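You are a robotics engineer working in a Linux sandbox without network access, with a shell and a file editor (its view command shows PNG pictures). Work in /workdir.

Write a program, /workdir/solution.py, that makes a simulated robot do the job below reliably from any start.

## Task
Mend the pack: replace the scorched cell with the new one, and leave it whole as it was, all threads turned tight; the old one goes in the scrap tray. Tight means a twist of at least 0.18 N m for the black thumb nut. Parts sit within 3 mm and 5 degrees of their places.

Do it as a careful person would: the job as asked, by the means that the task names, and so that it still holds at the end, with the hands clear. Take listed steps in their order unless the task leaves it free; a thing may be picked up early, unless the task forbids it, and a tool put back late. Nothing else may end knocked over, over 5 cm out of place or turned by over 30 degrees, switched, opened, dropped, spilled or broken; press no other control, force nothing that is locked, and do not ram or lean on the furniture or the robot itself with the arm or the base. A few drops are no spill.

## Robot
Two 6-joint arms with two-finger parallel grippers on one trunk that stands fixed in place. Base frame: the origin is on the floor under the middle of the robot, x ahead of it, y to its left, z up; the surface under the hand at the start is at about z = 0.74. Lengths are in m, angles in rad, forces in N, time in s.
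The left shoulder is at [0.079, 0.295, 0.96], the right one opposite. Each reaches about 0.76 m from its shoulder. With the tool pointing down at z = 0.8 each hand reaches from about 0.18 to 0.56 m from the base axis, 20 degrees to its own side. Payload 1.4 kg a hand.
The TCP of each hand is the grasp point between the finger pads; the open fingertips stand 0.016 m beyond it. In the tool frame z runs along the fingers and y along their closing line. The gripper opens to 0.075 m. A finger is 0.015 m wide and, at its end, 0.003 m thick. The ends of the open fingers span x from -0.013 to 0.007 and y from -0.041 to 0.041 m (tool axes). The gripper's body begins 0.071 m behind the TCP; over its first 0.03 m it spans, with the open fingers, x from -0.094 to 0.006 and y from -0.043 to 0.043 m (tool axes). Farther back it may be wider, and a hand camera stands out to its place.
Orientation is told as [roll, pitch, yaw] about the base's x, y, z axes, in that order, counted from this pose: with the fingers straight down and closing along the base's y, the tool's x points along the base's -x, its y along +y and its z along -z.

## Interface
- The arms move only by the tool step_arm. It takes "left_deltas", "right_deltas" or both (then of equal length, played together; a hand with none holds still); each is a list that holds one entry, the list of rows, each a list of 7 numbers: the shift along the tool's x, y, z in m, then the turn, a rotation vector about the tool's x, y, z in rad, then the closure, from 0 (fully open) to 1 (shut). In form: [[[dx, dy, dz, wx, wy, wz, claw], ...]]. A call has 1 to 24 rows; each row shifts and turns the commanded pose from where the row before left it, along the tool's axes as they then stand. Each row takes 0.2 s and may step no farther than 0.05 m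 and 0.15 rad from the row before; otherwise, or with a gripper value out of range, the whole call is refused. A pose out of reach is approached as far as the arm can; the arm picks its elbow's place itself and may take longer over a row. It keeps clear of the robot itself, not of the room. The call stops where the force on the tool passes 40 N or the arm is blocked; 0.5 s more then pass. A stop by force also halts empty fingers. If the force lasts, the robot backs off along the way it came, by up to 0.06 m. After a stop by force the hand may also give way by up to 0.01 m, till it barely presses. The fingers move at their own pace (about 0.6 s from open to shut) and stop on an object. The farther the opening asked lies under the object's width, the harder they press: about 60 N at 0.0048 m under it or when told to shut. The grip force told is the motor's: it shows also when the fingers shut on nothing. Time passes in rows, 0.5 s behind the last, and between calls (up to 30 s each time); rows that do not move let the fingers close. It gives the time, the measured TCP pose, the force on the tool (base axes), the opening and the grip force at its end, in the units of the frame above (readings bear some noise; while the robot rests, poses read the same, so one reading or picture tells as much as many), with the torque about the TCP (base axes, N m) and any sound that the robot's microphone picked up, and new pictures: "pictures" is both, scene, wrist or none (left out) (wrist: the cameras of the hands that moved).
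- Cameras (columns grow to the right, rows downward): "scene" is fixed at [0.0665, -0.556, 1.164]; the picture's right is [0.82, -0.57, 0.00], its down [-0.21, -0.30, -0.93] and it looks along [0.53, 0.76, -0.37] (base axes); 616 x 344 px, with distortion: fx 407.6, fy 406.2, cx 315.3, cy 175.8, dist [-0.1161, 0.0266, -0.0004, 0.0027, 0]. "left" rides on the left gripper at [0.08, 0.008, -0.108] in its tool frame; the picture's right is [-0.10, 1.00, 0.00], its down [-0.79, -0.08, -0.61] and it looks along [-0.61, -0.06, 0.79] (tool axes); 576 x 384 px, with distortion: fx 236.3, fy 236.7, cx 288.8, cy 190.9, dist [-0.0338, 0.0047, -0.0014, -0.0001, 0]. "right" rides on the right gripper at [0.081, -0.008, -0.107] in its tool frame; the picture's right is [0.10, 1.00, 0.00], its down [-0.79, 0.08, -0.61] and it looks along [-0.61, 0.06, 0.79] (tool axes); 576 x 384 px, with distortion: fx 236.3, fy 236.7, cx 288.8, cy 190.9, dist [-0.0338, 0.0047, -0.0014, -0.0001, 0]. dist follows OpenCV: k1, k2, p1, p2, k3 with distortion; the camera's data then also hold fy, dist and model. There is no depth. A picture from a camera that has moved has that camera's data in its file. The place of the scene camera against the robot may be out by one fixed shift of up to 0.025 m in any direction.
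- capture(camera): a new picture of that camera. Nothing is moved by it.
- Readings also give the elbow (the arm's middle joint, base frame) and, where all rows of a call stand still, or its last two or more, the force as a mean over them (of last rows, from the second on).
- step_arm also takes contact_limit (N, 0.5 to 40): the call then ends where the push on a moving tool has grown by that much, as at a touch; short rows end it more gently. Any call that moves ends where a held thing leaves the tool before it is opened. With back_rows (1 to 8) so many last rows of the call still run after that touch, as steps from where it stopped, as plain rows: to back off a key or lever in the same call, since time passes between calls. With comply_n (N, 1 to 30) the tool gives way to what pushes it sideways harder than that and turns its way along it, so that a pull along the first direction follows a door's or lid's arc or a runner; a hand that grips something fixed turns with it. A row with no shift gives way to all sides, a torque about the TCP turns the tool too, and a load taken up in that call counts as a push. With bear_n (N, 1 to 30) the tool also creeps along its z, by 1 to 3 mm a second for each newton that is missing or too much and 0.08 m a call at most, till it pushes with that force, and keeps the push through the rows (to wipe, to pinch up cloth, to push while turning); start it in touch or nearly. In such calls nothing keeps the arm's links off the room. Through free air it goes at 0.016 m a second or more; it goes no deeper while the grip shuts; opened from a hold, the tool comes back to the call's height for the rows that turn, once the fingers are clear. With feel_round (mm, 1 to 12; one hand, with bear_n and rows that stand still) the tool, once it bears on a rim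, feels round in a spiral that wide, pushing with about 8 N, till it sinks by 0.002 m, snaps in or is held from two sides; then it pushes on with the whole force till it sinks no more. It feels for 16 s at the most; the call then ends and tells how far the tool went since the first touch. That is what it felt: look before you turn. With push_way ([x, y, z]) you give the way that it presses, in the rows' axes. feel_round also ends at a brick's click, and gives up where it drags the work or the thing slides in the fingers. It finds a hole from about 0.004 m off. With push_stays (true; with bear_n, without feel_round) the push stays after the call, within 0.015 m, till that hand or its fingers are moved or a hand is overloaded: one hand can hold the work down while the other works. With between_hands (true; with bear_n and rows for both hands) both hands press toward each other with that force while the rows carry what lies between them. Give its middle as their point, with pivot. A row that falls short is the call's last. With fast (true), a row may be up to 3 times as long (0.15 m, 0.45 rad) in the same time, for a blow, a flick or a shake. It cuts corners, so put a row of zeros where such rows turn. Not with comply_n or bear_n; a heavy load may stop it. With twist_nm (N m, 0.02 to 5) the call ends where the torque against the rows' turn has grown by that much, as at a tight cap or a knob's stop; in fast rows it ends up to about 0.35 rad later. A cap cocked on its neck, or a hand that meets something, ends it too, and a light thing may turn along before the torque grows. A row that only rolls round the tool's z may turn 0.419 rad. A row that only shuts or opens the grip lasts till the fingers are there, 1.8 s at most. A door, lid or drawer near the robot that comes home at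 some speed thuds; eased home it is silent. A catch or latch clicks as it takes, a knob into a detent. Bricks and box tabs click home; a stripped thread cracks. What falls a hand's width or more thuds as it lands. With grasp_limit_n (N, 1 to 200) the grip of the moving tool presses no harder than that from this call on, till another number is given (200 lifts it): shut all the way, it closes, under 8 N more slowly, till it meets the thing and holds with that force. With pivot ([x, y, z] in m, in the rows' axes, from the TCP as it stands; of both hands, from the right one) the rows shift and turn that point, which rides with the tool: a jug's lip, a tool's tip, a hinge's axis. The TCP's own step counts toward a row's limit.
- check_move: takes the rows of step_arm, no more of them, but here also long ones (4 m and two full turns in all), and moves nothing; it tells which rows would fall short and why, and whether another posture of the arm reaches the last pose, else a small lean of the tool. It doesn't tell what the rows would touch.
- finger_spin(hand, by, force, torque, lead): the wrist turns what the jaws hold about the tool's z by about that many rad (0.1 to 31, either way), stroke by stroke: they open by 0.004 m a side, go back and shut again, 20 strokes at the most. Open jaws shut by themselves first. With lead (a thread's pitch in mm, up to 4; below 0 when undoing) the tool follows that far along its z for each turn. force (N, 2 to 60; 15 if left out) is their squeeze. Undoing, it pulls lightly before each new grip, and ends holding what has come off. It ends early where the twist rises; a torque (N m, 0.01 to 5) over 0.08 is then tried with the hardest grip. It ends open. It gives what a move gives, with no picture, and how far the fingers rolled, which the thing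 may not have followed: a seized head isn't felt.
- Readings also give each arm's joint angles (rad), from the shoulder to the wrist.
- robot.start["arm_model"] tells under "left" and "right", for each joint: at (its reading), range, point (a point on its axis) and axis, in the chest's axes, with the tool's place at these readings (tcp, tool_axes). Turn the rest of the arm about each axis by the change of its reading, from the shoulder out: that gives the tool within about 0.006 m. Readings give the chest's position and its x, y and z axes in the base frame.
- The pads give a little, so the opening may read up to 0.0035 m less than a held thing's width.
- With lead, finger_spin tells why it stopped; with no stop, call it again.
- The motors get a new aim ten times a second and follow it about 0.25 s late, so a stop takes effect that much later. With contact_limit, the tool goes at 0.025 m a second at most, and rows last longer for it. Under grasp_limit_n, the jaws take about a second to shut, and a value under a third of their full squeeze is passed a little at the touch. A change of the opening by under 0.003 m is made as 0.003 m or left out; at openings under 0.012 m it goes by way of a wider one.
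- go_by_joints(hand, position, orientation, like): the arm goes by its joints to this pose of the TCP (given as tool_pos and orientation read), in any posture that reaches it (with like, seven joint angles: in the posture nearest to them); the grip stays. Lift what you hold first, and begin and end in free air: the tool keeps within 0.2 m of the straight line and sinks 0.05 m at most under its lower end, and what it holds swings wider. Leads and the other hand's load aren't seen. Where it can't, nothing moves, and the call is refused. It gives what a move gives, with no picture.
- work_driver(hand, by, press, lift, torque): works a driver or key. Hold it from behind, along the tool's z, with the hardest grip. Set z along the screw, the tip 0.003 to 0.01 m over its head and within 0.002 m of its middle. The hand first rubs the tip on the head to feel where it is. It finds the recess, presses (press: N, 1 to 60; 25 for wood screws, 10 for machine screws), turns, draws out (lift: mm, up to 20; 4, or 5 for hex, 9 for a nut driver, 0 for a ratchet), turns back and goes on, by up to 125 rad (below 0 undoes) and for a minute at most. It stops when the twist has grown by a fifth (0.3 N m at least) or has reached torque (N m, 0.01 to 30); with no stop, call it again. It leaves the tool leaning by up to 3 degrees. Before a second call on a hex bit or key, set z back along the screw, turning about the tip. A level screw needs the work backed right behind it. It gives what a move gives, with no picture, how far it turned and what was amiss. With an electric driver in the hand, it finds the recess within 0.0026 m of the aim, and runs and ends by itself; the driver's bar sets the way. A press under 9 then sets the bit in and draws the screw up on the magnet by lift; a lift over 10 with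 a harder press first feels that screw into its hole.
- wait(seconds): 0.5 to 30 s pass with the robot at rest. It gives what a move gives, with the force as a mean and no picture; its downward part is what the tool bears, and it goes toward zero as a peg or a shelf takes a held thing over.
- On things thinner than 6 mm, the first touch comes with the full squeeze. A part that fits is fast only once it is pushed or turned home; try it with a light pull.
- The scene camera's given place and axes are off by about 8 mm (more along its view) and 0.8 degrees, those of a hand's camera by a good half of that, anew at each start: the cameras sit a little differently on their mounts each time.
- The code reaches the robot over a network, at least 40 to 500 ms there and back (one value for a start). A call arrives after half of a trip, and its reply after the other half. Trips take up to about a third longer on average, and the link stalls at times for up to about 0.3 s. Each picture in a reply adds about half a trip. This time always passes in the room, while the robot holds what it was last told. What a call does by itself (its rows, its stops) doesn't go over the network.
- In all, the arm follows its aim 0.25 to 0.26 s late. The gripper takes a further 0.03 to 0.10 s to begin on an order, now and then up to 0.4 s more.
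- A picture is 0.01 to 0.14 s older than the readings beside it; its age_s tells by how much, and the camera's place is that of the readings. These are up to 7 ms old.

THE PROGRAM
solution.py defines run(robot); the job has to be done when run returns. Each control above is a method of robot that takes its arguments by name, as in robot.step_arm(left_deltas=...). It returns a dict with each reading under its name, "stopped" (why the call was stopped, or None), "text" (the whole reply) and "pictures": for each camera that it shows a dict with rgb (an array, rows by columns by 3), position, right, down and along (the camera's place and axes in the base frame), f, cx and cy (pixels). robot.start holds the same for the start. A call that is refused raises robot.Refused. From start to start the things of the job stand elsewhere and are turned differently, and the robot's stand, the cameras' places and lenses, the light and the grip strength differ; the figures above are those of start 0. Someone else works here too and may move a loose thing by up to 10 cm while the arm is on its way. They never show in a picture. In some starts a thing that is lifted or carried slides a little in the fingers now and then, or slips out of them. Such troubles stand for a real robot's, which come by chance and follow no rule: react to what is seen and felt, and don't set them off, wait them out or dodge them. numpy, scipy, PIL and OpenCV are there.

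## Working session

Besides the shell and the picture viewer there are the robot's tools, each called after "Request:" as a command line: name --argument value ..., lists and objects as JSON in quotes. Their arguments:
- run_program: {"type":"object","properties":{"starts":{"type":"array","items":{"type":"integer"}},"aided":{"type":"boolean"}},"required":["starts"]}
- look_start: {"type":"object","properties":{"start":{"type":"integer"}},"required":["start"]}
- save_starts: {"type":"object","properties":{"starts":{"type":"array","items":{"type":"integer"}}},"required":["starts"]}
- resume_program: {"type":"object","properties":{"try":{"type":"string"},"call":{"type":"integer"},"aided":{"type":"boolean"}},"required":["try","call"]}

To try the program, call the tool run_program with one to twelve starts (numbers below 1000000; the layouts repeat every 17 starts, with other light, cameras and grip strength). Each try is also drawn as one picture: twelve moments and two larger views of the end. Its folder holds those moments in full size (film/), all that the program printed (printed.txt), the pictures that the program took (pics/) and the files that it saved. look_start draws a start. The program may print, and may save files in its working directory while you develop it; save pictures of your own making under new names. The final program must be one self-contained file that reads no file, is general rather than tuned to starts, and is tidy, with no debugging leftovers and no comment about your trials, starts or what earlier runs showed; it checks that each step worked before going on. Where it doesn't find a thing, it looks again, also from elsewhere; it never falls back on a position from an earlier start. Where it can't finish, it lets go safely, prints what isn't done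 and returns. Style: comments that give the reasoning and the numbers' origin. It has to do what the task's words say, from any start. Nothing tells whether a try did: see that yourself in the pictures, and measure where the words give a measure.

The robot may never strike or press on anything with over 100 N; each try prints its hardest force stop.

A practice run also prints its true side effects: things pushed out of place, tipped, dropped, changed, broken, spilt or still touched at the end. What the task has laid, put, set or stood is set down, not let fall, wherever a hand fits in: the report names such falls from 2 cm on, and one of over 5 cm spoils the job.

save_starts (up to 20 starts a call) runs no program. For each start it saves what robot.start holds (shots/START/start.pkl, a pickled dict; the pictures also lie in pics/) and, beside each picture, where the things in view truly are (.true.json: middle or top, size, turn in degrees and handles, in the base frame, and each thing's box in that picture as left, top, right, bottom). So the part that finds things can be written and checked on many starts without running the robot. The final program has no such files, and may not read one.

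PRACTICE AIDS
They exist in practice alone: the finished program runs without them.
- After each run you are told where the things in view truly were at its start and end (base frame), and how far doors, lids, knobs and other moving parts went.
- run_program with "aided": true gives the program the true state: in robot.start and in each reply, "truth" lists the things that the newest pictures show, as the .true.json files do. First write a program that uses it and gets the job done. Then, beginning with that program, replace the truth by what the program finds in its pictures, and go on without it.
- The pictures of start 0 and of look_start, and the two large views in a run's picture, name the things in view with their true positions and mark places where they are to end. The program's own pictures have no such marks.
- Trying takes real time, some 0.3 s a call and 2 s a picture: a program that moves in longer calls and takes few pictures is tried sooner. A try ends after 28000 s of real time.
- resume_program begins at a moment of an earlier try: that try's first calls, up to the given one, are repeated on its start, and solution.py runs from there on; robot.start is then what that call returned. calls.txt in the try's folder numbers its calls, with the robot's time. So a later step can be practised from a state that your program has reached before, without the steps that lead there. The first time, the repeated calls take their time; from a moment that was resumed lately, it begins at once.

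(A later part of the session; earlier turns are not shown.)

```bash
cd /workdir; cat src/d_arm.py
```

```text
# ---------------------------------------------------------------- the arms

JOINTS = [0, 1, 3, 4, 5, 6]  # the third of the seven readings is a dummy
ELBOW = 2
# What lies between the motors' readings and the tool's true pose, with its standard deviations: each joint's
# zero, its sag per N m, a shift of the tool, a shift of the bench frame, and each joint's play.
ZERO, SAG, TOOL, FRAME, PLAY = (slice(k, k + 6) for k in range(0, 30, 6))
ERROR_SIZE = np.r_[np.array([1, 2, 2.5, 3.5, 2.5, 4]) * DEG, np.array([0, 0.15, 0.3, 0.7, 0.6, 0]) * DEG,
                   [1.5 * MM] * 3, [0.4 * DEG] * 3, np.array([50, 50, 5]) * MM, np.array([0.7, 0.7, 8]) * DEG,
                   np.array([0.12, 0.06, 0.06, 0.1, 0.15, 0.15]) * DEG]
STAND = (0.175, 0.87)  # its front and top in the base frame, as check_move tells them
WINDUP = np.r_[[6 * MM] * 3, [4 * DEG] * 3]  # the most that corrections may add up to: about 8 N on a blocked hand


class Arm:
    """One arm. Its goals are true poses in the bench frame; a Kalman filter, fed by the hand camera's
    pictures of the pack, learns how they differ from what the motors read."""

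    def __init__(self, robot, name):
        self.robot, self.name, self.side = robot, name, 1 if name == "left" else -1
        model = robot.start["arm_model"][name]
        chest = np.array(robot.start["chest position"])
        self.rest = np.array(model["at"])[JOINTS]
        # A sagging joint meets its stop when it reads 0.1 rad less, and the other joints then throw the hand aside.
        self.low, self.high = np.array(model["range"])[JOINTS].T + [[0.1], [-0.1]]
        self.low[ELBOW] = 0.4  # it is straight at 0.24, and nearly stretched the arm follows its aim badly
        self.points, self.axes = np.array(model["point"])[JOINTS] + chest, unit(np.array(model["axis"])[JOINTS])
        self.rest_pose = pose(model["tcp"] + chest, Rotation.from_matrix(np.transpose(model["tool_axes"])).as_rotvec())
        # The bench frame in the base frame. Until the pack is found, it stands for the bench's top ahead of the robot.
        self.bench = pose((0.55, 0, 0.74))
        self.error, self.doubt = np.zeros(30), np.diag(ERROR_SIZE ** 2)
        self.joints, self.held = self.rest, None
        self.take(robot.start)
        self.aim, self.wound = self.read, np.zeros(6)  # the commanded pose, and the corrections made to it
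        self.claw = 1 - min(self.width / OPEN, 1)
        self.mount = inv(self.read) @ Picture(robot.start["pictures"][name]).read
        # Swung out to its own side, the arm leaves the whole bench to the other.
        self.home = self.solve(inv(self.bench) @ tool_pose((0.2, self.side * 0.46, 1.0), self.side * 45 * DEG, 0))[0]

    def chain(self, joints):
        """The tool's pose in the base frame, with a point on each joint's axis and that axis."""
        steps = pose(self.points) @ pose(rotvec=self.axes * (joints - self.rest)[..., None]) @ pose(-self.points)
        frame, points, axes = np.eye(4), [], []
        for k in range(6):
            frame = frame @ steps[..., k, :, :]
            points.append(apply(frame, self.points[k]))
            axes.append(frame[..., :3, :3] @ self.axes[k])
        return frame @ self.rest_pose, np.stack(points, axis=-2), np.stack(axes, axis=-2)

    @staticmethod
    def jacobian(tool, points, axes):
        """How the tool moves, in its own axes, with each joint."""
        return adjoint(inv(tool)) @ np.swapaxes(np.concatenate([np.cross(points, axes), axes], axis=-1), -1, -2)

    def true_pose(self, joints):
        """The tool's pose in the bench frame at these readings, its Jacobian, and the load on each joint."""
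        _, points, axes = self.chain(joints)
        # Rough masses of upper arm, forearm, wrist and hand, with the last joint that carries each:
        # only the shape of the load matters, as the filter learns its size.
        masses = ((1, [1, 2], 1), (1, [2, 3], 2), (0.6, [4], 3), (0.8, [5], 5))
        load = sum(mass * (np.arange(6) <= last)
                   * (np.cross(points[..., at, :].mean(-2, keepdims=True) - points, -9.8 * Z) * axes).sum(-1)
                   for mass, at, last in masses)
        error = self.error
        tool, points, axes = self.chain(joints + error[ZERO] + error[SAG] * load + error[PLAY])
        tool = tool @ exp(error[TOOL])
        return exp(error[FRAME]) @ inv(self.bench) @ tool, self.jacobian(tool, points, axes), load

    def solve(self, goals, start=(0.3, 0.6, 1.4, 0.9, 1.57, 0), spare=0.0):
        """The readings that bring the tool nearest to each goal, and the room (rad) left to the joints' stops.

        The room is -1 where the goal is out of reach. Begun from the middle of its range, the wrist's roll
        finds the right way round.
        """
        shape, goals = goals.shape[:-2], goals.reshape(-1, 4, 4)
        joints = np.array(np.broadcast_to(start, (len(goals), 6)), float)
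        low, high = self.low + spare, self.high - spare
        scale = np.array([1, 1, 1, 0.2, 0.2, 0.2])  # a radian counts like the hand's length
        misses, busy = np.zeros(len(goals)), np.arange(len(goals))
        for _ in range(30):
            if not len(busy):
                break
            now = joints[busy]
            tool, slopes, _ = self.true_pose(now)
            miss, slopes = scale * log(inv(tool) @ goals[busy]), scale[:, None] * slopes
            pull = np.einsum("nij,ni->nj", slopes, miss)
            free = ~((now <= low) & (pull < 0) | (now >= high) & (pull > 0))
            slopes = slopes * free[:, None]
            # The damping keeps it from swinging about a far goal.
            damping = (2e-5 + 0.15 * norm(miss, axis=1))[:, None, None] * np.eye(6)
            step = np.linalg.solve(np.swapaxes(slopes, 1, 2) @ slopes + damping, (pull * free)[..., None])[..., 0]
            size = np.abs(step).max(1)
            joints[busy] = np.clip(now + step / np.maximum(size / 0.5, 1)[:, None], low, high)
            misses[busy], busy = norm(miss, axis=1), busy[size > 3e-4]
        room = np.minimum(joints - self.low, self.high - joints)
        room[:, ELBOW] /= 2  # the elbow moves twice as far as the others for a change of reach
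        # The robot keeps the hand off its own stand. That counts like a joint's stop, on a lever of 0.2 m.
        clear = (apply(self.chain(joints)[0], HAND_CORNERS)[..., ::2] - STAND).max(-1).min(-1)
        room = np.minimum(room.min(1), clear / 0.2)
        return joints.reshape(shape + (6,)), np.where(misses < 0.5 * MM, room, -1).reshape(shape)

    def take(self, reply):
        """Takes in a reply's readings."""
        self.reply = reply
        rotvec = Rotation.from_euler("xyz", reply[self.name + "_orientation"]).as_rotvec()
        self.read = pose(reply[self.name + "_tool_pos"], rotvec) @ DOWN
        self.width = reply[self.name + "_grip_width"]
        self.push, self.twist = reply[self.name + "_force"][2], reply[self.name + "_torque"][2]
        # The joints are told coarsely, the pose finely: one Newton step makes them agree.
        joints = np.array(reply[self.name + "_joint angles"])[JOINTS]
        tool, points, axes = self.chain(joints)
        slopes = self.jacobian(tool, points, axes)
        joints = joints + np.linalg.solve(slopes.T @ slopes + 1e-6 * np.eye(6), slopes.T @ log(inv(tool) @ self.read))
        # A joint's play is forgotten as it moves.
        kept = np.ones(30)
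        kept[PLAY] = np.exp(-np.abs(joints - self.joints) / 0.03 - 0.05)
        self.error = self.error * kept
        self.doubt = self.doubt * np.outer(kept, kept) + np.diag(ERROR_SIZE ** 2 * (1 - kept ** 2))
        self.joints = joints

    @property
    def tool(self):
        return self.true_pose(self.joints)[0]

    def view(self):
        """The bench frame as the camera is expected to see it, its covariance, and how it moves with each error."""
        tool, per_joint, load = self.true_pose(self.joints)
        slopes = np.hstack([per_joint, per_joint * load, np.eye(6), adjoint(inv(tool)), per_joint])
        slopes = -adjoint(inv(self.mount)) @ slopes
        return inv(tool @ self.mount), slopes @ self.doubt @ slopes.T + spread(0.15, 0.03), slopes

    def learn(self, shift, after):
        """Kalman update from a picture that moved the view by `shift` and narrowed its covariance to `after`."""
        _, before, slopes = self.view()
        gain = self.doubt @ slopes.T @ inv(before)
        self.error = self.error + gain @ shift
        self.doubt = self.doubt - gain @ (before - after) @ gain.T

    def tie(self, seen):
        """Starts the filter anew from one view of the bench frame, good to about 2 mm and a degree."""
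        self.error = np.zeros(30)
        place = self.tool @ self.mount @ seen
        self.bench = self.bench @ pose(place[:3, 3] * [1, 1, 0], log(place)[3:] * Z)
        weight = inv(adjoint(seen) @ spread(2, 1) @ adjoint(seen).T)
        for _ in range(3):  # the step is too large for one linear update
            self.doubt = np.diag(ERROR_SIZE ** 2)
            view, before, _ = self.view()
            after = inv(inv(before) + weight)
            self.learn(after @ weight @ log(seen @ inv(view)), after)

    def hand(self, fingers=FINGER_MASKS):
        """The hand's own parts as bodies that ride with the camera."""
        frame = inv(self.mount)
        jaws = [Body(fingers[side], frame @ pose(side * self.width / 2 * Y), True, None) for side in (-1, 1)]
        return jaws + [Body(PALM, frame, True, None)]

    def find_fingers(self):
        """Learns how the camera sits on its mount, from the open fingers' outline against the mat."""
        bodies = [Body(body.solids, self.mount @ body.pose, False, 0) for body in self.hand(FINGERS)]
        backdrop = Body(MAT, turn(np.pi, X, Z / 2), True, None)
        fit = Fit(self.picture(), inv(self.mount), bodies + [backdrop], [spread((3, 3, 6), 0.3)])
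        if fit.quality(0) > 0.6:
            self.mount = inv(fit.view)
        return fit.quality(0) > 0.6

    def rows_by_joints(self, path, pace=0.035):
        """Rows along a path of readings, at this pace in m a row and just under the 0.15 rad allowed.

        The joints trail their aims unequally, which throws the hand off its path. So shoulder and elbow
        keep the pace too, as if on levers of 0.25 m. Near full stretch a quick elbow makes the hand dip or rear
        by centimetres, unknown to the readings; it stays true up to 0.7 degrees a row at a bend of 30, and 2.2 at 45.
        """
        aims = np.vstack([self.aim[None], self.chain(path)[0]])
        steps = log(inv(aims[:-1]) @ aims[1:])
        swings = 0.25 * np.abs(np.diff(path, axis=0, prepend=path[:1])[:, :ELBOW + 1]).max(1)
        cost = np.maximum(np.maximum(norm(steps[:, :3], axis=1), swings) / pace, norm(steps[:, 3:], axis=1) / 0.146)
        stretches = np.abs(np.diff(np.r_[self.joints[ELBOW], path[:, ELBOW]].clip(self.low[ELBOW]) ** -2))
        cost = np.r_[0, np.cumsum(np.maximum(cost, stretches / 0.16) + 1e-9)]
        count = int(np.ceil(cost[-1]))
        at = np.interp(np.linspace(0, cost[-1], count + 1), cost, np.arange(len(aims)))
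        leg = np.minimum(at.astype(int), len(steps) - 1)
        aims = aims[leg] @ exp(steps[leg] * (at - leg)[:, None])
        self.aim = aims[-1]
        return [row + [self.claw] for row in log(inv(aims[:-1]) @ aims[1:]).tolist()]

    def rows(self, goals, pace=0.015):
        """Rows through true poses in the bench frame."""
        path, room = self.solve(goals.reshape(-1, 4, 4))
        if room.min() < 0:
            raise Mishap(f"a pose is out of the {self.name} arm's reach")
        return self.rows_by_joints(path, pace)

    def pause(self, count=1, opening=None):
        """Rows that stand still, with the jaws set to this opening from now on."""
        if opening is not None:
            self.claw = float(np.clip(1 - opening / OPEN, 0, 1))
        return [[0.0] * 6 + [self.claw] for _ in range(count)]

    def play(self, rows, **options):
        """Plays rows. Returns whether they were stopped by a twist that was asked for; any other stop is a mishap."""
        stopped = None
        while rows and not stopped:
            try:
                self.take(self.robot.step_arm(**{self.name + "_deltas": [rows[:24]]}, **options))
            except self.robot.Refused as refusal:
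                self.aim = self.read
                raise Mishap(f"a move was refused: {refusal}") from None
            if "out of reach" in self.reply["text"]:
                self.aim = self.read
                raise Mishap(f"the {self.name} arm fell short")
            rows, stopped = rows[24:], self.reply["stopped"]
        if stopped:
            self.aim = self.read
        if self.held and self.width < self.held.shape.width / 2:
            part, self.held = self.held, None
            part.pose, part.holder, part.missing = self.tool @ part.pose, None, True
            raise Mishap(f"the {part.name} slipped out of the fingers")
        if stopped and "twist_nm" not in options:
            raise Mishap(f"the {self.name} arm was stopped: {stopped}")
        return bool(stopped)

    def move(self, goal, pace=0.015):
        self.play(self.rows(goal, pace))

    def correct(self, goal, share):
        """Has the next rows make up for a share of what the tool falls short of its goal by.

        Friction leaves it up to 3 mm short, and the robot's own commanded pose drifts from `aim`.
        """
        step = np.clip(self.wound + share * log(inv(self.tool) @ goal), -WINDUP, WINDUP) - self.wound
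        self.wound, self.aim = self.wound + step, self.aim @ exp(-step)

    def sideways(self, goal, point):
        """The goal, raised or lowered so that this point of the tool is at its present height."""
        return up(apply(self.tool, point)[2] - apply(goal, point)[2]) @ goal

    def settle(self, goal, points, within, level=False):
        """Brings these points of the tool close to their goals; with `level`, only sideways."""
        for _ in range(4):
            wanted = self.sideways(goal, np.mean(points, axis=0)) if level else goal
            if norm(apply(wanted, points) - apply(self.tool, points), axis=1).max() < within:
                return
            self.correct(wanted, 0.7)
            self.move(goal)

    def picture(self):
        """A picture with its readings, after a row at rest: a picture is up to 0.14 s older than they are."""
        self.play(self.pause(), pictures="wrist")
        return Picture(self.reply["pictures"][self.name])
```

```bash
cd /workdir; ls runs/037_start231/pics | tail -60 | tr '\n' ' '; echo; cat see.py; cat runs/037_start231/printed.txt | head -5; cat fake.py | head -150
```

```text
515_left.json 515_left.png 517_left.json 517_left.png 519_left.json 519_left.png 524_left.json 524_left.png 527_left.json 527_left.png 529_left.json 529_left.png 541_left.json 541_left.png 544_left.json 544_left.png 546_left.json 546_left.png 548_left.json 548_left.png 553_left.json 553_left.png 555_left.json 555_left.png 557_left.json 557_left.png 569_left.json 569_left.png 592_left.json 592_left.png 594_left.json 594_left.png 597_left.json 597_left.png 599_left.json 599_left.png 602_left.json 602_left.png 604_left.json 604_left.png 607_left.json 607_left.png 610_left.json 610_left.png 613_left.json 613_left.png 616_left.json 616_left.png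 619_left.json 619_left.png 622_left.json 622_left.png 625_left.json 625_left.png 628_left.json 628_left.png 632_left.json 632_left.png 635_left.json 635_left.png 
"""see.py RUN n n n ... [k=2] : the looks of a run with their outlines"""
from snap import *
from snap import _p,_T,_hand
run=glob.glob(f'runs/{sys.argv[1]}*')[0]; S=snaps(run); ims=[]
opt=dict(k=2,w=760,h=560,cols=3,raw=0,x=288,y=170); ns=[]
for a in sys.argv[2:]:
    if '=' in a: opt[a.split('=')[0]]=int(a.split('=')[1])
    else: ns.append(int(a))
fits=[]; f0=Bench.fit
def keep(self,*a,**k):
    fits.append(f0(self,*a,**k)); return fits[-1]
Bench.fit=keep
for n in ns:
    s=S[n-1]; del fits[:]
    if s['chain'][0]=='look': job,pic,r=relook(run,s)
    else: job,pic=restore(run,s); job.look(); r=None
    f=fits[0]; k=opt['k']
    print(n,s['chain'][:3],r,[' '.join(f'{a:.0f}/{b}' for a,b in zip(f.found,f.due)) for f in fits])
    im=draw(pic,f.view,f.bodies if not opt['raw'] else [],k)
    ims.append(label(cv2.getRectSubPix(im,(opt['w'],opt['h']),(opt['x']*k,opt['y']*k)),n))
save('a',ims,min(opt['cols'],len(ims)))
While trying to take off the contact strip: the fingers missed the contact strip.
While trying to put in the new cell: the scrap tray isn't where it was.
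While trying to put in the contact strip: the contact strip isn't where it was.
While trying to put in the contact strip: no grasp brings the contact strip to its place.
While trying to put in the contact strip: no grasp brings the contact strip to its place.
"""Kinematic stand-in for the robot, with pictures ray-cast from the program's own shapes."""
import pickle, json, sys, os, time, numpy as np
src = open('/workdir/final.py').read() + open('/workdir/trace.py').read()
exec(compile(src, '/workdir/solution.py', 'exec'))
def truth(start):
    out = {}
    for c in ('scene', 'left', 'right'):
        for t in json.load(open(f'/workdir/shots/{start}/pics/000_{c}.true.json'))['things']:
            out.setdefault(t['name'], t)
    return out
NEW = {0:(.076,.211),1:(-.04,.166),2:(.089,.087),3:(.059,.187),4:(-.095,.208),5:(.095,.09),6:(-.022,.173),7:(-.118,.002),8:(-.094,.313),9:(.077,.164),10:(.091,-.05),11:(.077,.2),12:(.087,.176),13:(-.059,.2),14:(-.114,.054),15:(-.134,.127),16:(-.069,.153)}
class Fake:
    class Refused(Exception): pass
    def __init__(self, start, seed=0, leaflet=None, slip=0.0, mover=0.0):
        self.rng = np.random.default_rng(seed); self.slip, self.mover = slip, mover
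        self.start = pickle.load(open(f'/workdir/shots/{start}/start.pkl', 'rb'))
        for p in self.start['pictures'].values(): p['dist'] = np.zeros(5)
        t = truth(start); b = t['five-cell pack base']
        self.bench = pose(b['centre'][:2] + [0.74], np.radians(b['yaw'] + 90) * Z)
        w = self.w = Bench(self)
        w.cells[1].shape = SCORCHED_CELL; w.cells[1].name = 'old'
        w.tray.pose = pose((0, -0.27, 0)); w.scenery[1].pose = pose((0, 0.24, 0))
        w.scenery[0].pose = leaflet if leaflet is not None else pose((0.17, 0, 0))
        c = pose(NEW[start % 17] + (0,))
        if start % 17 in (5, 16):
            c = c @ turn(np.radians({5: 91, 16: 41}[start % 17])) @ up(0.013) @ turn(np.pi / 2, X) @ up(-0.0325)
        w.new_cell.pose = c
        for a in w.arms:
            a.bench = self.bench
            a.error = self.rng.standard_normal(30) * ERROR_SIZE * 0.6; a.error[FRAME] = 0; a.error[PLAY] = 0
            a.truemount = a.mount @ exp(self.rng.standard_normal(6) * np.r_[[0.002] * 3, [0.003] * 3])
        for n in w.nuts: n.thread = True
        self.clock, self.torque, self.events = 0.0, 0.0, []
    def ik(self, a, goal, q):
        for _ in range(12):
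            tool, p, ax = a.chain(q)
            J = a.jacobian(tool, p, ax); e = log(inv(tool) @ goal)
            if np.abs(e).max() < 1e-6: break
            q = np.clip(q + np.linalg.solve(J.T @ J + 1e-6 * np.eye(6), J.T @ e), a.low - np.eye(6)[2] * .3 - 0.05, a.high + 0.05)
        return q
    def support(self, t, place):
        """least height of the lowest point"""
        pts = apply(place, t.shape.sparse); low = pts[:, 2].min(); mid = apply(place, t.shape.middle)
        if abs(mid[0]) < 0.03 and abs(mid[1]) < 0.11 and place[2, 2] > 0.9:
            seat = t.seat if t.seat is not None else self.w.cells[1].seat
            if t.shape is NUT: seat = pose((0, np.sign(mid[1]) * 0.087, NUT_FREE))
            off = norm((apply(place, t.shape.keys) - apply(seat, t.shape.keys))[:, :2], axis=1).max()
            s = seat[2, 3] + (t.shape.entry if off > 1.5 * MM and low > seat[2, 3] + t.shape.entry - 1.5 * MM and not getattr(t, 'inside', False) else 0)
            t.inside = s == seat[2, 3] and low < s + t.shape.entry - 0.5 * MM
            return s - low, seat
        q = apply(inv(self.w.tray.pose), mid)
        return (0.004 if abs(q[0]) < .05 and abs(q[1]) < .07 else 0) - low, None
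    def release(self, a, t):
        gap, seat = self.support(t, t.pose)
        if gap < -0.004: self.events.append(f'{t.name} fell {-gap * 1000:.0f}')
        if seat is not None and t.inside or t.shape is NUT and seat is not None and gap > -0.001:
            t.pose = seat if t.shape is not NUT else pose(seat[:3, 3]); t.thread = t.shape is NUT
        elif seat is not None:
            t.pose = t.shape.laid(pose((-0.07, 0, 0)) @ t.pose, 0)
        else:
            t.pose = t.shape.laid(t.pose, apply(t.pose, t.shape.sparse)[:, 2].min() + gap)
        a.held = None
    def step_arm(self, left_deltas=None, right_deltas=None, pictures=None, twist_nm=None, grasp_limit_n=None, **k):
        a = self.w.arms[0 if left_deltas else 1]
        rows = np.array((left_deltas or right_deltas)[0]); stopped = None
        assert len(rows) <= 24 and norm(rows[:, :3], axis=1).max() <= 0.05 and norm(rows[:, 3:6], axis=1).max() <= 0.15, rows
        self.clock += 0.2 * len(rows) + 0.75
        relief = Relief([t for t in self.w.things if t is not a.held])
        for row in rows:
            before = a.tool
            a.aim = a.aim @ exp(row[:6])
            a.joints = self.ik(a, a.aim, a.joints)
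            want = (1 - row[6]) * OPEN
            t = a.held
            if t is not None and want > t.shape.width:
                if not getattr(t, 'thread', False): self.release(a, t)
                a.held = t = None
            if t is None:
                near = sorted([t for t in self.w.things if isinstance(t.shape, Part) and norm((q := apply(inv(t.pose) @ a.tool, GRIP))[:2]) < 0.008 and 0 < q[2] < t.shape.grip + 0.008], key=lambda t: -t.shape.width)
                if near and want < near[0].shape.width <= a.width + 1e-6:
                    t = a.held = near[0]; a.width = t.shape.width
                    rel = inv(a.tool) @ t.pose
                    m = apply(rel, apply(inv(rel), GRIP) * Z); t.rel = pose(-m * Y) @ turn(np.arcsin(rel[1, 2]), unit(np.cross(Y, rel[:3, 2])), m) @ rel; t.inside = t.pose[2, 3] > 0.01; t.over = 0
                else: a.width = want
            self.torque = 0
            if t is not None and getattr(t, 'thread', False):
                t.over += log(a.tool @ inv(before))[5]
                h = t.pose[2, 3] + t.over / TURN * PITCH
                t.pose[2, 3] = max(h, NUT_SEAT); t.over = min(h - NUT_SEAT, 0) / PITCH * TURN
                self.torque = min(-t.over * 0.6, 0.56); t.tight = self.torque
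                if twist_nm and self.torque > twist_nm: stopped = 'twist'; break
                if h > NUT_FREE: t.thread = False; t.inside = True
            elif t is not None:
                gap = self.support(t, a.tool @ t.rel)[0]
                if gap > 0: a.joints = self.ik(a, up(gap) @ a.aim, a.joints)
                t.pose = a.tool @ t.rel
                if gap < -0.03 and self.rng.random() < self.slip:
                    if self.rng.random() < 0.5:
                        t.rel = pose((self.rng.normal() * 0.002, 0, 0.002)) @ turn(self.rng.normal() * 0.08, Y, GRIP) @ t.rel; self.events.append(f'{t.name} slid')
                    else:
                        self.events.append(f'{t.name} slipped'); self.release(a, t); a.width = 0
                        if t.shape.is_round: t.pose = t.shape.laid(pose(t.pose[:3, 3]) @ turn(self.rng.random() * 6) @ turn(self.rng.choice([1.5, 3.1]) if t.shape is NUT else 1.5, X), 0)
                        stopped = 'the held thing left the tool'; break
            if a.held is None and abs(row[:3]).max() > 0.02 and self.rng.random() < self.mover:
                loose = [t for t in self.w.things if isinstance(t.shape, Part) and t.pose[2, 3] < 0.02 and abs(t.pose[0, 3]) > 0.03 and apply(a.tool, GRIP)[2] > 0.09]
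                if loose:
                    t = loose[self.rng.integers(len(loose))]
                    new = pose(np.r_[self.rng.uniform(-0.07, 0.07, 2), 0]) @ t.pose
                    if Relief([o for o in self.w.things if o is not t]).gap(new[None], t.shape.sparse, 0.015)[0] > -0.001:
                        t.pose = new; self.events.append(f'{t.name} moved')
            others = Relief([t for t in self.w.things if t is not a.held]) if False else relief
            g = min(others.gap(a.tool[None], BODY_POINTS, 0.001)[0], 1)
            if g < 0: self.events.append(f'body hit {g * 1000:.0f} at {_hand(a.tool)}')
        if stopped: a.aim = a.chain(a.joints)[0]
        r = dict(stopped=stopped, text='', clock=self.clock, pictures={})
        for b in self.w.arms:
            read = b.chain(b.joints)[0]; n = b.name
            r.update({n + '_tool_pos': read[:3, 3], n + '_orientation': Rotation.from_matrix((read @ DOWN)[:3, :3]).as_euler('xyz'), n + '_grip_width': b.width,
                      n + '_joint angles': np.insert(b.joints, 2, 0).round(3), n + '_force': [0., 0., 0.], n + '_torque': [0, 0, round(self.torque, 2)]})
        if pictures: r['pictures'][a.name] = self.render(a)
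        return r
    def render(self, a):
        d = dict(self.start['pictures'][a.name])
        u, v = np.meshgrid(np.arange(576), np.arange(384))
        rays = np.stack([(u - d['cx']) / d['f'], (v - d['cy']) / d['fy'], np.ones(u.shape)], -1).reshape(-1, 3)
        frame = inv(a.truemount)
        bodies = [Body(t.shape.solids, t.pose, False, None) for t in self.w.things] + [Body(MAT, pose(), False, None)]
        bodies += [Body(FINGERS[s], frame @ pose(s * a.width / 2 * Y), True, None) for s in (-1, 1)] + [Body(PALM, frame, True, None)]
        rgb = first_hits(in_camera(bodies, inv(a.tool @ a.truemount)), rays)[1].reshape(384, 576, 3)
        rgb[rgb < 0] = 50
        rgb = cv2.GaussianBlur((rgb / 128) ** 1.9, (0, 0), 0.8) ** (1 / 1.9) * 128 + self.rng.normal(0, 2, rgb.shape)
        cam = a.chain(a.joints)[0] @ a.mount
        d.update(rgb=np.clip(rgb, 0, 255).astype(np.uint8), position=cam[:3, 3], right=cam[:3, 0], down=cam[:3, 1], along=cam[:3, 2])
        return d
if __name__ == '__main__':
    start = int(sys.argv[1]); opts = eval('dict(' + ' '.join(sys.argv[2:]) + ')')
    leaflets = pickle.load(open('/workdir/leaflets.pkl', 'rb')) if os.path.exists('/workdir/leaflets.pkl') else {}
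    os.makedirs(f'/workdir/fk/{start}', exist_ok=True); os.chdir(f'/workdir/fk/{start}')
    f = Fake(start, leaflet=leaflets.get(start % 17), **opts); t0 = time.time()
    run(f)
    print('start', start, 'clock', round(f.clock), 'real', round(time.time() - t0), 'pictures', _T['n'], f.events[:12])
    print([(t.name, _p(t.pose), round(getattr(t, 'tight', 0), 2)) for t in f.w.things if t.shape is NUT or t.name in ('old', 'new cell', 'cover', 'contact strip')])
```

```bash
cd /workdir; python3 - <<'E'
import cv2, numpy as np
ns=[546,557,569,592,594,597]
ims=[cv2.imread(f'runs/037_start231/pics/{n}_left.png') for n in ns]
for im,n in zip(ims,ns): cv2.putText(im,str(n),(5,20),0,0.7,(0,255,255),2)
cv2.imwrite('v/a.png',np.vstack([np.hstack(ims[:3]),np.hstack(ims[3:])]))
E
sed -n 500,545p runs/037_start231/calls.txt | tr '\n' ';'
```

```text
500 1246.1 s step_arm;501 1247.2 s step_arm;502 1250.1 s step_arm;503 1251.1 s step_arm;504 1252.8 s step_arm;505 1253.9 s step_arm;506 1255.0 s step_arm;507 1256.1 s step_arm;508 1257.2 s step_arm;509 1258.4 s step_arm;510 1259.4 s step_arm;511 1260.5 s step_arm;512 1261.6 s step_arm;513 1262.7 s step_arm;514 1263.8 s step_arm;515 1264.8 s step_arm;516 1266.5 s step_arm;517 1267.6 s step_arm;518 1268.7 s step_arm;519 1269.8 s step_arm;520 1270.9 s step_arm;521 1271.9 s step_arm;522 1273.0 s step_arm;523 1274.2 s step_arm;524 1275.3 s step_arm;525 1276.3 s step_arm;526 1277.4 s step_arm;527 1278.5 s step_arm;528 1279.8 s step_arm;529 1280.9 s step_arm;530 1281.9 s step_arm;531 1283.0 s step_arm;532 1284.1 s step_arm;533 1285.2 s step_arm;534 1286.3 s step_arm;535 1287.3 s step_arm;536 1288.4 s step_arm;537 1289.5 s step_arm;538 1292.1 s step_arm;539 1293.2 s step_arm;540 1297.1 s step_arm;541 1298.4 s step_arm;542 1299.4 s step_arm;543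 1301.4 s step_arm;544 1302.5 s step_arm;545 1304.5 s step_arm;
```

View /workdir/v/a.png

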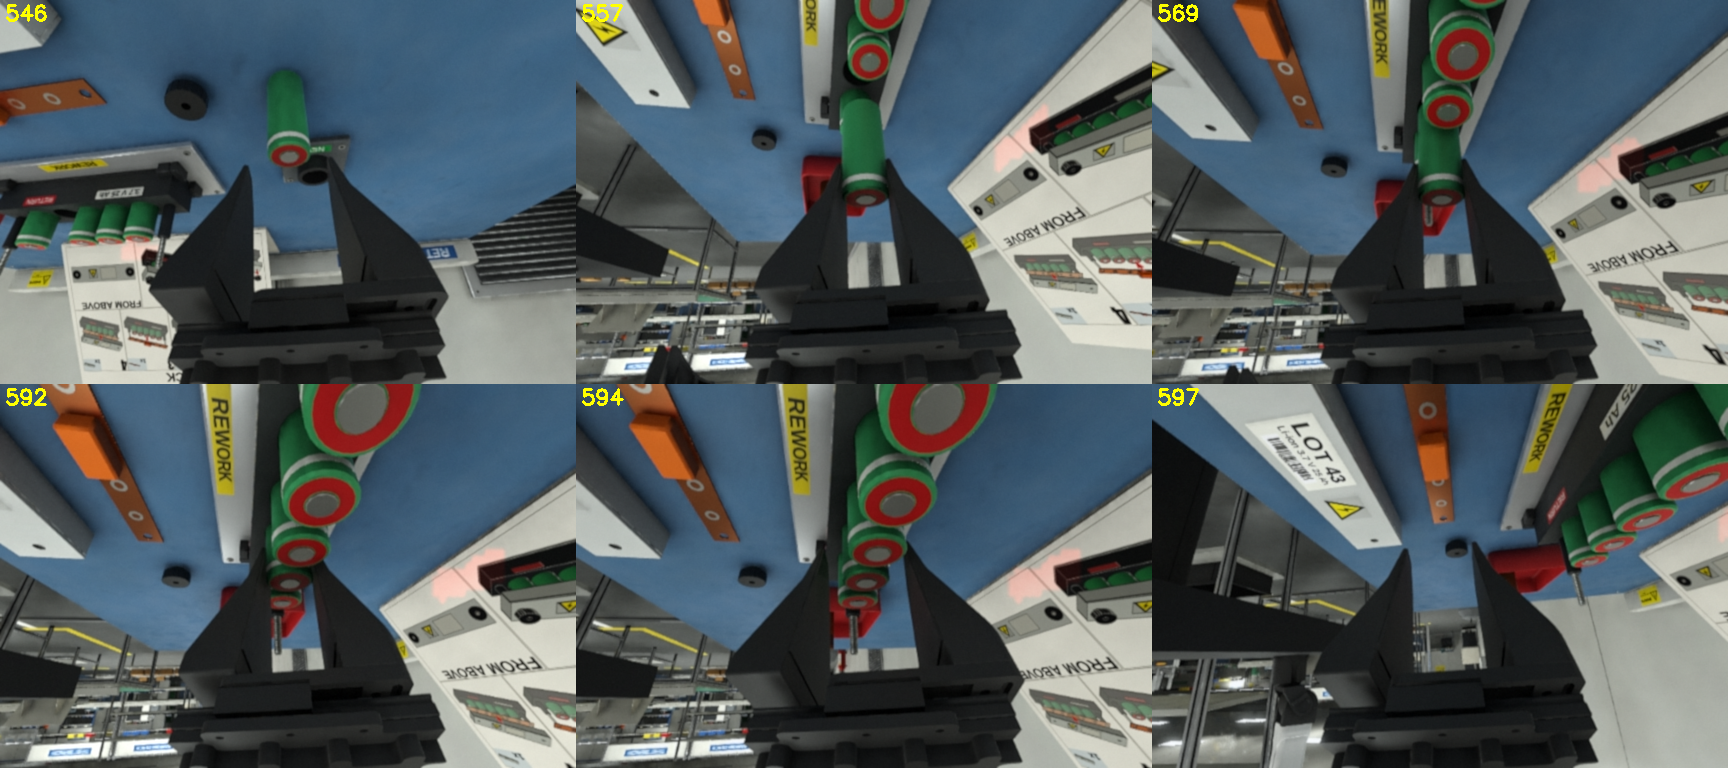

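```bash
cd /workdir; python3 - <<'E'
import cv2, numpy as np
ns=[599,602,607]
ims=[cv2.imread(f'runs/037_start231/pics/{n}_left.png') for n in ns]
for im,n in zip(ims,ns): cv2.putText(im,str(n),(5,20),0,0.7,(0,255,255),2)
cv2.imwrite('v/a.png',np.hstack(ims))
E
cat trace.py; cat snap.py
```

```text
# ======================================================= DEV ONLY
import pickle as _pk, time as _tm, traceback as _tb, sys as _sys, os as _os
_T = dict(job=None, depth=0, n=0, calls=0, out=None, tape=None, snaps=None, clock=0.0)
np.set_printoptions(precision=1, suppress=True, linewidth=200)
_SH = {k: v for k, v in globals().items() if isinstance(v, Shape)}

def _note(*a):
    if _T['out'] is None:
        _T['out'] = open('note.txt', 'w')
    print(f"{_T['clock']:6.1f} c{_T['calls']:<4d}" + ' ' * _T['depth'], *a, file=_T['out'], flush=True)

def _p(m):
    if m is None: return 'None'
    l = log(m)
    return f"[{l[0]/MM:.1f} {l[1]/MM:.1f} {l[2]/MM:.1f} | {l[3]/DEG:.1f} {l[4]/DEG:.1f} {l[5]/DEG:.1f}]"

def _hand(m):
    g = apply(m, GRIP) / MM
    return f"<{g[0]:.1f} {g[1]:.1f} {g[2]:.1f} yaw {np.arctan2(-m[0,1], m[1,1])/DEG:.0f} tilt {np.arctan2(-m[2,0], -m[2,2])/DEG:.0f} roll {np.arcsin(m[2,1])/DEG:.0f}>"

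def _s(v):
    if isinstance(v, Thing): return v.name
    if isinstance(v, Arm): return v.name
    if isinstance(v, Goals): return f"Goals({len(v.places)})"
    if isinstance(v, Strokes): return f"Strokes({v.arm.name} tilt {v.tilt/DEG:.0f} {v.low/DEG:.0f}..{v.high/DEG:.0f})"
    if isinstance(v, np.ndarray):
        if v.shape == (4, 4): return _hand(v) if v[2, 2] < -0.3 and abs(v[2, 1]) < 0.5 else _p(v)
        return f"array{v.shape}"
    if isinstance(v, (float, np.floating)): return f"{v:.4f}"
    if isinstance(v, tuple): return '(' + ', '.join(map(_s, v)) + ')'
    if callable(v): return getattr(v, '__name__', 'fn')
    return str(v)[:60]

def _wrap(cls, name):
    inner = getattr(cls, name)
    def outer(self, *a, **k):
        _note(f"{name}({', '.join(map(_s, a))})")
        _T['depth'] += 1
        t = _tm.process_time()
        try:
            r = inner(self, *a, **k)
        except Exception as e:
            _T['depth'] -= 1
            _note(f"!! {name}: {type(e).__name__} {e}")
            raise
        _T['depth'] -= 1
        t = _tm.process_time() - t
        if r is not None or t > 2: _note(f"-> {_s(r)}" + (f"  cpu {t:.1f}" if t > 2 else ''))
        return r
    setattr(cls, name, outer)

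def _pack(d):
    return {**d, 'rgb': cv2.imencode('.png', d['rgb'], [cv2.IMWRITE_PNG_COMPRESSION, 1])[1]}

def _state(job):
    arms = [{k: (job.things.index(v) if k == 'held' and v else v) for k, v in vars(a).items() if k not in ('robot', 'reply', 'picture')} for a in job.arms]
    things = [{**vars(t), 'shape': next(k for k, v in _SH.items() if v is t.shape), 'holder': t.holder and t.holder.name} for t in job.things]
    return dict(arms=arms, things=things, arm=job.arm.name, bare=np.packbits(job.bare))

class _Rec:
    def __init__(self, robot):
        self.robot, self.start, self.Refused = robot, robot.start, robot.Refused
        _T['tape'] = open('tape.pkl', 'wb'); _T['snaps'] = open('snaps.pkl', 'wb')
        _pk.dump(robot.start, _T['tape'])
    def __getattr__(self, name):
        def call(**k):
            r = getattr(self.robot, name)(**k)
            _T['calls'] += 1; _T['clock'] = r['clock']
            _pk.dump((name, k, {**r, 'pictures': {c: _pack(d) for c, d in r.get('pictures', {}).items()}}), _T['tape']); _T['tape'].flush()
            if r['stopped']: _note('STOP', r['stopped'])
            extra = [l for l in r['text'].split('\n') if 'sound' in l.lower() or 'heard' in l.lower() or 'short' in l.lower()]
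            if extra: _note('TEXT', extra)
            return r
        return call

_picture = Arm.picture
def _snap(self):
    p = _picture(self)
    f, chain = _sys._getframe(1), []
    loc = f.f_locals
    args = dict(thing=loc['thing'] and _T['job'].things.index(loc['thing']), shift=loc['shift'], angle=loc['angle']) if f.f_code.co_name == 'look' else {}
    while f and len(chain) < 8:
        if f.f_code.co_name not in ('outer', '<genexpr>'): chain.append(f.f_code.co_name)
        f = f.f_back
    _T['n'] += 1
    if _T['snaps']:
        _pk.dump(dict(n=_T['n'], call=_T['calls'], chain=chain, args=args, state=_state(_T['job']), picture=_pack(p.data), truth=self.reply.get('truth')), _T['snaps']); _T['snaps'].flush()
    return p
Arm.picture = _snap

_fit = Fit.__init__
def _fitted(self, *a):
    _fit(self, *a)
    if not _T.get('quiet'):
        _note('  fit', ' '.join(f"{int(f)}/{int(d)}" for f, d in zip(self.found, self.due)), 'view', self.shift[:3] / MM, self.shift[3:6] / DEG)
Fit.__init__ = _fitted

_look = Bench.look
def _looked(self, thing=None, *a):
    r = _look(self, thing, *a)
    arm = self.arm
    s = f"look#{_T['n']} {arm.name} {_hand(arm.tool)}"
    if thing: s += f" {thing.name} {r} {_p(thing.pose)}"
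    if arm.held: s += f" HELD {_p(arm.tool @ arm.held.pose)} slid {_p(inv(arm.held.taken) @ arm.held.pose)}"
    _note(s)
    return r
Bench.look = _looked

_spot = Bench.spot
def _spotted(self, thing, *a):
    t = _tm.process_time()
    _T['quiet'] = True
    r = _spot(self, thing, *a)
    _T['quiet'] = False
    _note(f"spot {thing.name} {r:.2f} {'' if thing.missing else _p(thing.pose)} cpu {_tm.process_time() - t:.1f}")
    return r
Bench.spot = _spotted

_play = Arm.play
def _played(self, rows, **k):
    try:
        return _play(self, rows, **k)
    finally:
        if 'pictures' not in k:
            _note(f"   . {self.name[0]} {len(rows)} {_hand(self.tool)} lag {(self.read - self.aim)[:3, 3] / MM} w {self.width / MM:.1f} F {np.array(self.reply[self.name + '_force'])} Tz {self.reply[self.name + '_torque'][2]}")
Arm.play = _played

for _c, _names in ((Arm, 'find_fingers'), (Bench, 'find find_pack survey use'), (Handler, 'fetch choose_grasp detours best_goal pick lower let_go set_down shed insert'),
                   (Job, 'plan_strokes nut_height unscrew lift_off start_nut screw_on is_tight find_scorched scrap put_back recover persist retire')):
    for _n in _names.split():
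        if hasattr(_c, _n): _wrap(_c, _n)

_init = Job.__init__
def _made(self, robot):
    _T['job'] = self
    _init(self, robot)
Job.__init__ = _made

_run = run
def run(robot):
    try:
        _run(_Rec(robot))
    except BaseException:
        _note(_tb.format_exc())
        print(_tb.format_exc()[-600:])
    _note('cpu total', _tm.process_time())
"""Loads the snapshots of a run, for trying the vision offline."""
import pickle, json, sys, os, time, glob, types, numpy as np
exec(compile(open('/workdir/final.py').read() + open('/workdir/trace.py').read(), '/workdir/solution.py', 'exec'))
_T['out'] = open(os.devnull, 'w')
def loadall(path):
    with open(path, 'rb') as f:
        while True:
            try: yield pickle.load(f)
            except EOFError: return
def snaps(run): return list(loadall(f'{run}/snaps.pkl'))
_jobs = {}
def restore(run, s):
    if run not in _jobs:
        start = next(loadall(f'{run}/tape.pkl'))
        _jobs[run] = Job(types.SimpleNamespace(start=start))
        _jobs[run].all = list(_jobs[run].things)
    job, st = _jobs[run], s['state']
    _T['job'] = job
    job.things = [t for t in job.all if len(st['things']) == len(job.all) or t is not job.cells[1]]
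    byname = {a.name: a for a in job.arms}
    for t, d in zip(job.things, st['things']):
        vars(t).update(d); t.shape = _SH[d['shape']]; t.holder = byname.get(d['holder'])
    for a, d in zip(job.arms, st['arms']):
        vars(a).update({k: (v.copy() if isinstance(v, np.ndarray) else v) for k, v in d.items()}); a.held = None if d['held'] is None else job.things[d['held']]
    job.arm = byname[st['arm']]
    job.bare = np.unpackbits(st['bare'])[:job.bare.size].reshape(job.bare.shape).astype(bool)
    if 'picture' in s:
        pic = Picture({**s['picture'], 'rgb': cv2.imdecode(s['picture']['rgb'], 1)})
        job.arm.picture = lambda: pic
        return job, pic
    return job, None
def relook(run, s):
    job, pic = restore(run, s); a = s['args']
    r = job.look(None if a['thing'] is None else job.things[a['thing']], a['shift'], a['angle'])
    return job, pic, r
def draw(pic, view, bodies, k=2, colour=(255, 0, 255), im=None):
    if im is None: im = cv2.resize(pic.data['rgb'], None, fx=k, fy=k, interpolation=cv2.INTER_CUBIC)
    o = Outline(pic, in_camera([b._replace(number=0) if b.number is None and b.solids is not MAT and b.solids is not PALM else b for b in bodies], view), 2.5)
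    if len(o.spots):
        off, sc = o.matches(2)
        for (u, v), ok in zip(pic.pixels(o.spots), (sc > 0.2) & (abs(off) < 1)):
            cv2.circle(im, (int(round((u + .5) * k - .5)), int(round((v + .5) * k - .5))), 1 if k > 1 else 0, (0, 255, 0) if ok else colour, -1)
    return im
def save(name, ims, cols=2):
    ims = list(ims); ims += [np.zeros_like(ims[0])] * (-len(ims) % cols)
    cv2.imwrite(f'/workdir/v/{name}.png', np.vstack([np.hstack(ims[i:i + cols]) for i in range(0, len(ims), cols)])[..., ::-1])
def label(im, text):
    cv2.putText(im, str(text), (4, 14), 0, 0.5, (255, 255, 0), 1); return im
```

View /workdir/v/a.png

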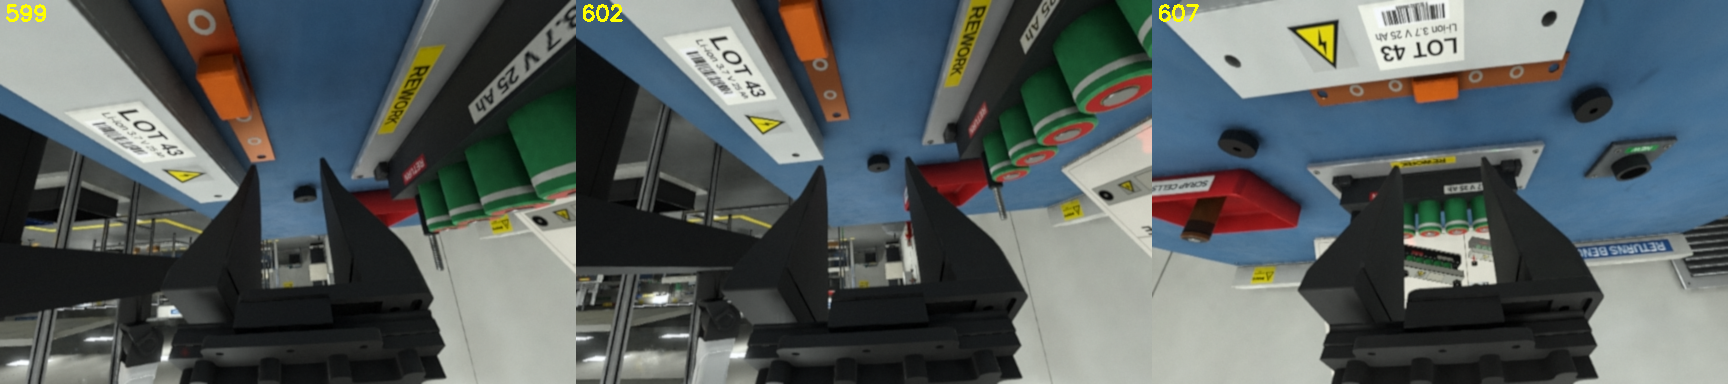

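View /workdir/runs/037_start230/film.png

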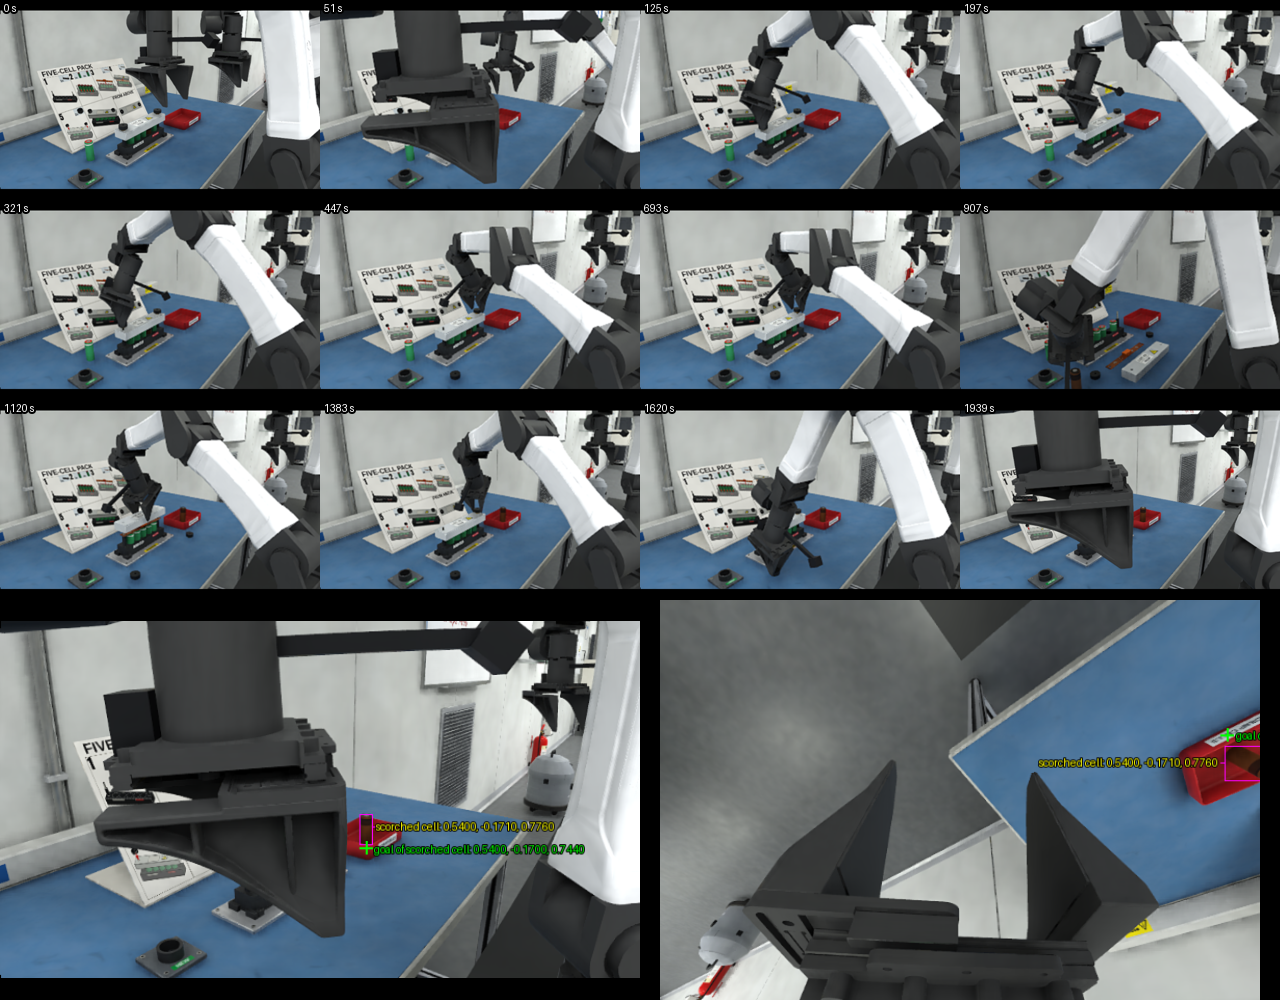

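```bash
cd /workdir; grep -v 'step_arm$' runs/037_start230/calls.txt | cut -c1-200 | head -40; ls runs/037_start230/pics | grep png | tail -120 | tr '\n' ' '; cat runs/037_start230/pics/$(ls runs/037_start230/pics | grep json | tail -1)
```

```text
160_left.png 162_left.png 172_left.png 174_left.png 176_left.png 179_left.png 182_left.png 221_left.png 258_left.png 287_left.png 319_left.png 329_left.png 339_left.png 341_left.png 343_left.png 345_left.png 355_left.png 358_left.png 360_left.png 363_left.png 375_left.png 377_left.png 379_left.png 386_left.png 389_left.png 391_left.png 394_left.png 403_left.png 405_left.png 407_left.png 418_left.png 421_left.png 425_left.png 427_left.png 430_left.png 440_left.png 442_left.png 444_left.png 452_left.png 456_left.png 458_left.png 460_left.png 466_left.png 469_left.png 471_left.png 473_left.png 475_left.png 477_left.png 479_left.png 481_left.png 483_left.png 485_left.png 488_left.png 498_left.png 501_left.png 503_left.png 505_left.png 511_left.png 513_left.png 515_left.png 530_left.png 539_left.png 541_left.png 553_left.png 555_left.png 575_left.png 577_left.png 580_left.png 582_left.png 584_left.png 589_left.png 592_left.png 594_left.png 596_left.png 621_left.png 623_left.png 626_left.png 628_left.png 630_left.png 638_left.png 640_left.png 642_left.png 644_left.png 666_left.png 668_left.png 671_left.png 673_left.png 676_left.png 681_left.png 683_left.png 685_left.png 687_left.png 698_left.png 703_left.png 719_left.png 722_left.png 724_left.png 727_left.png 761_left.png 791_left.png 818_left.png 845_left.png 877_left.png 880_left.png 882_left.png 884_left.png 890_left.png 892_left.png 894_left.png 896_left.png 905_left.png 907_left.png 914_left.png 918_left.png 920_left.png 922_left.png 924_left.png 927_left.png 954_left.png 982_left.png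 {"position": [0.5059, 0.0694, 0.9251], "right": [-0.9536, 0.2999, -0.0267], "down": [0.1149, 0.4441, 0.8886], "along": [0.2783, 0.8443, -0.4579], "f": 236.3, "cx": 288.8, "cy": 190.9, "fy": 236.7, "dist": [-0.0338, 0.0047, -0.0014, -0.0001, 0], "model": "radial", "age_s": 0.091}
```

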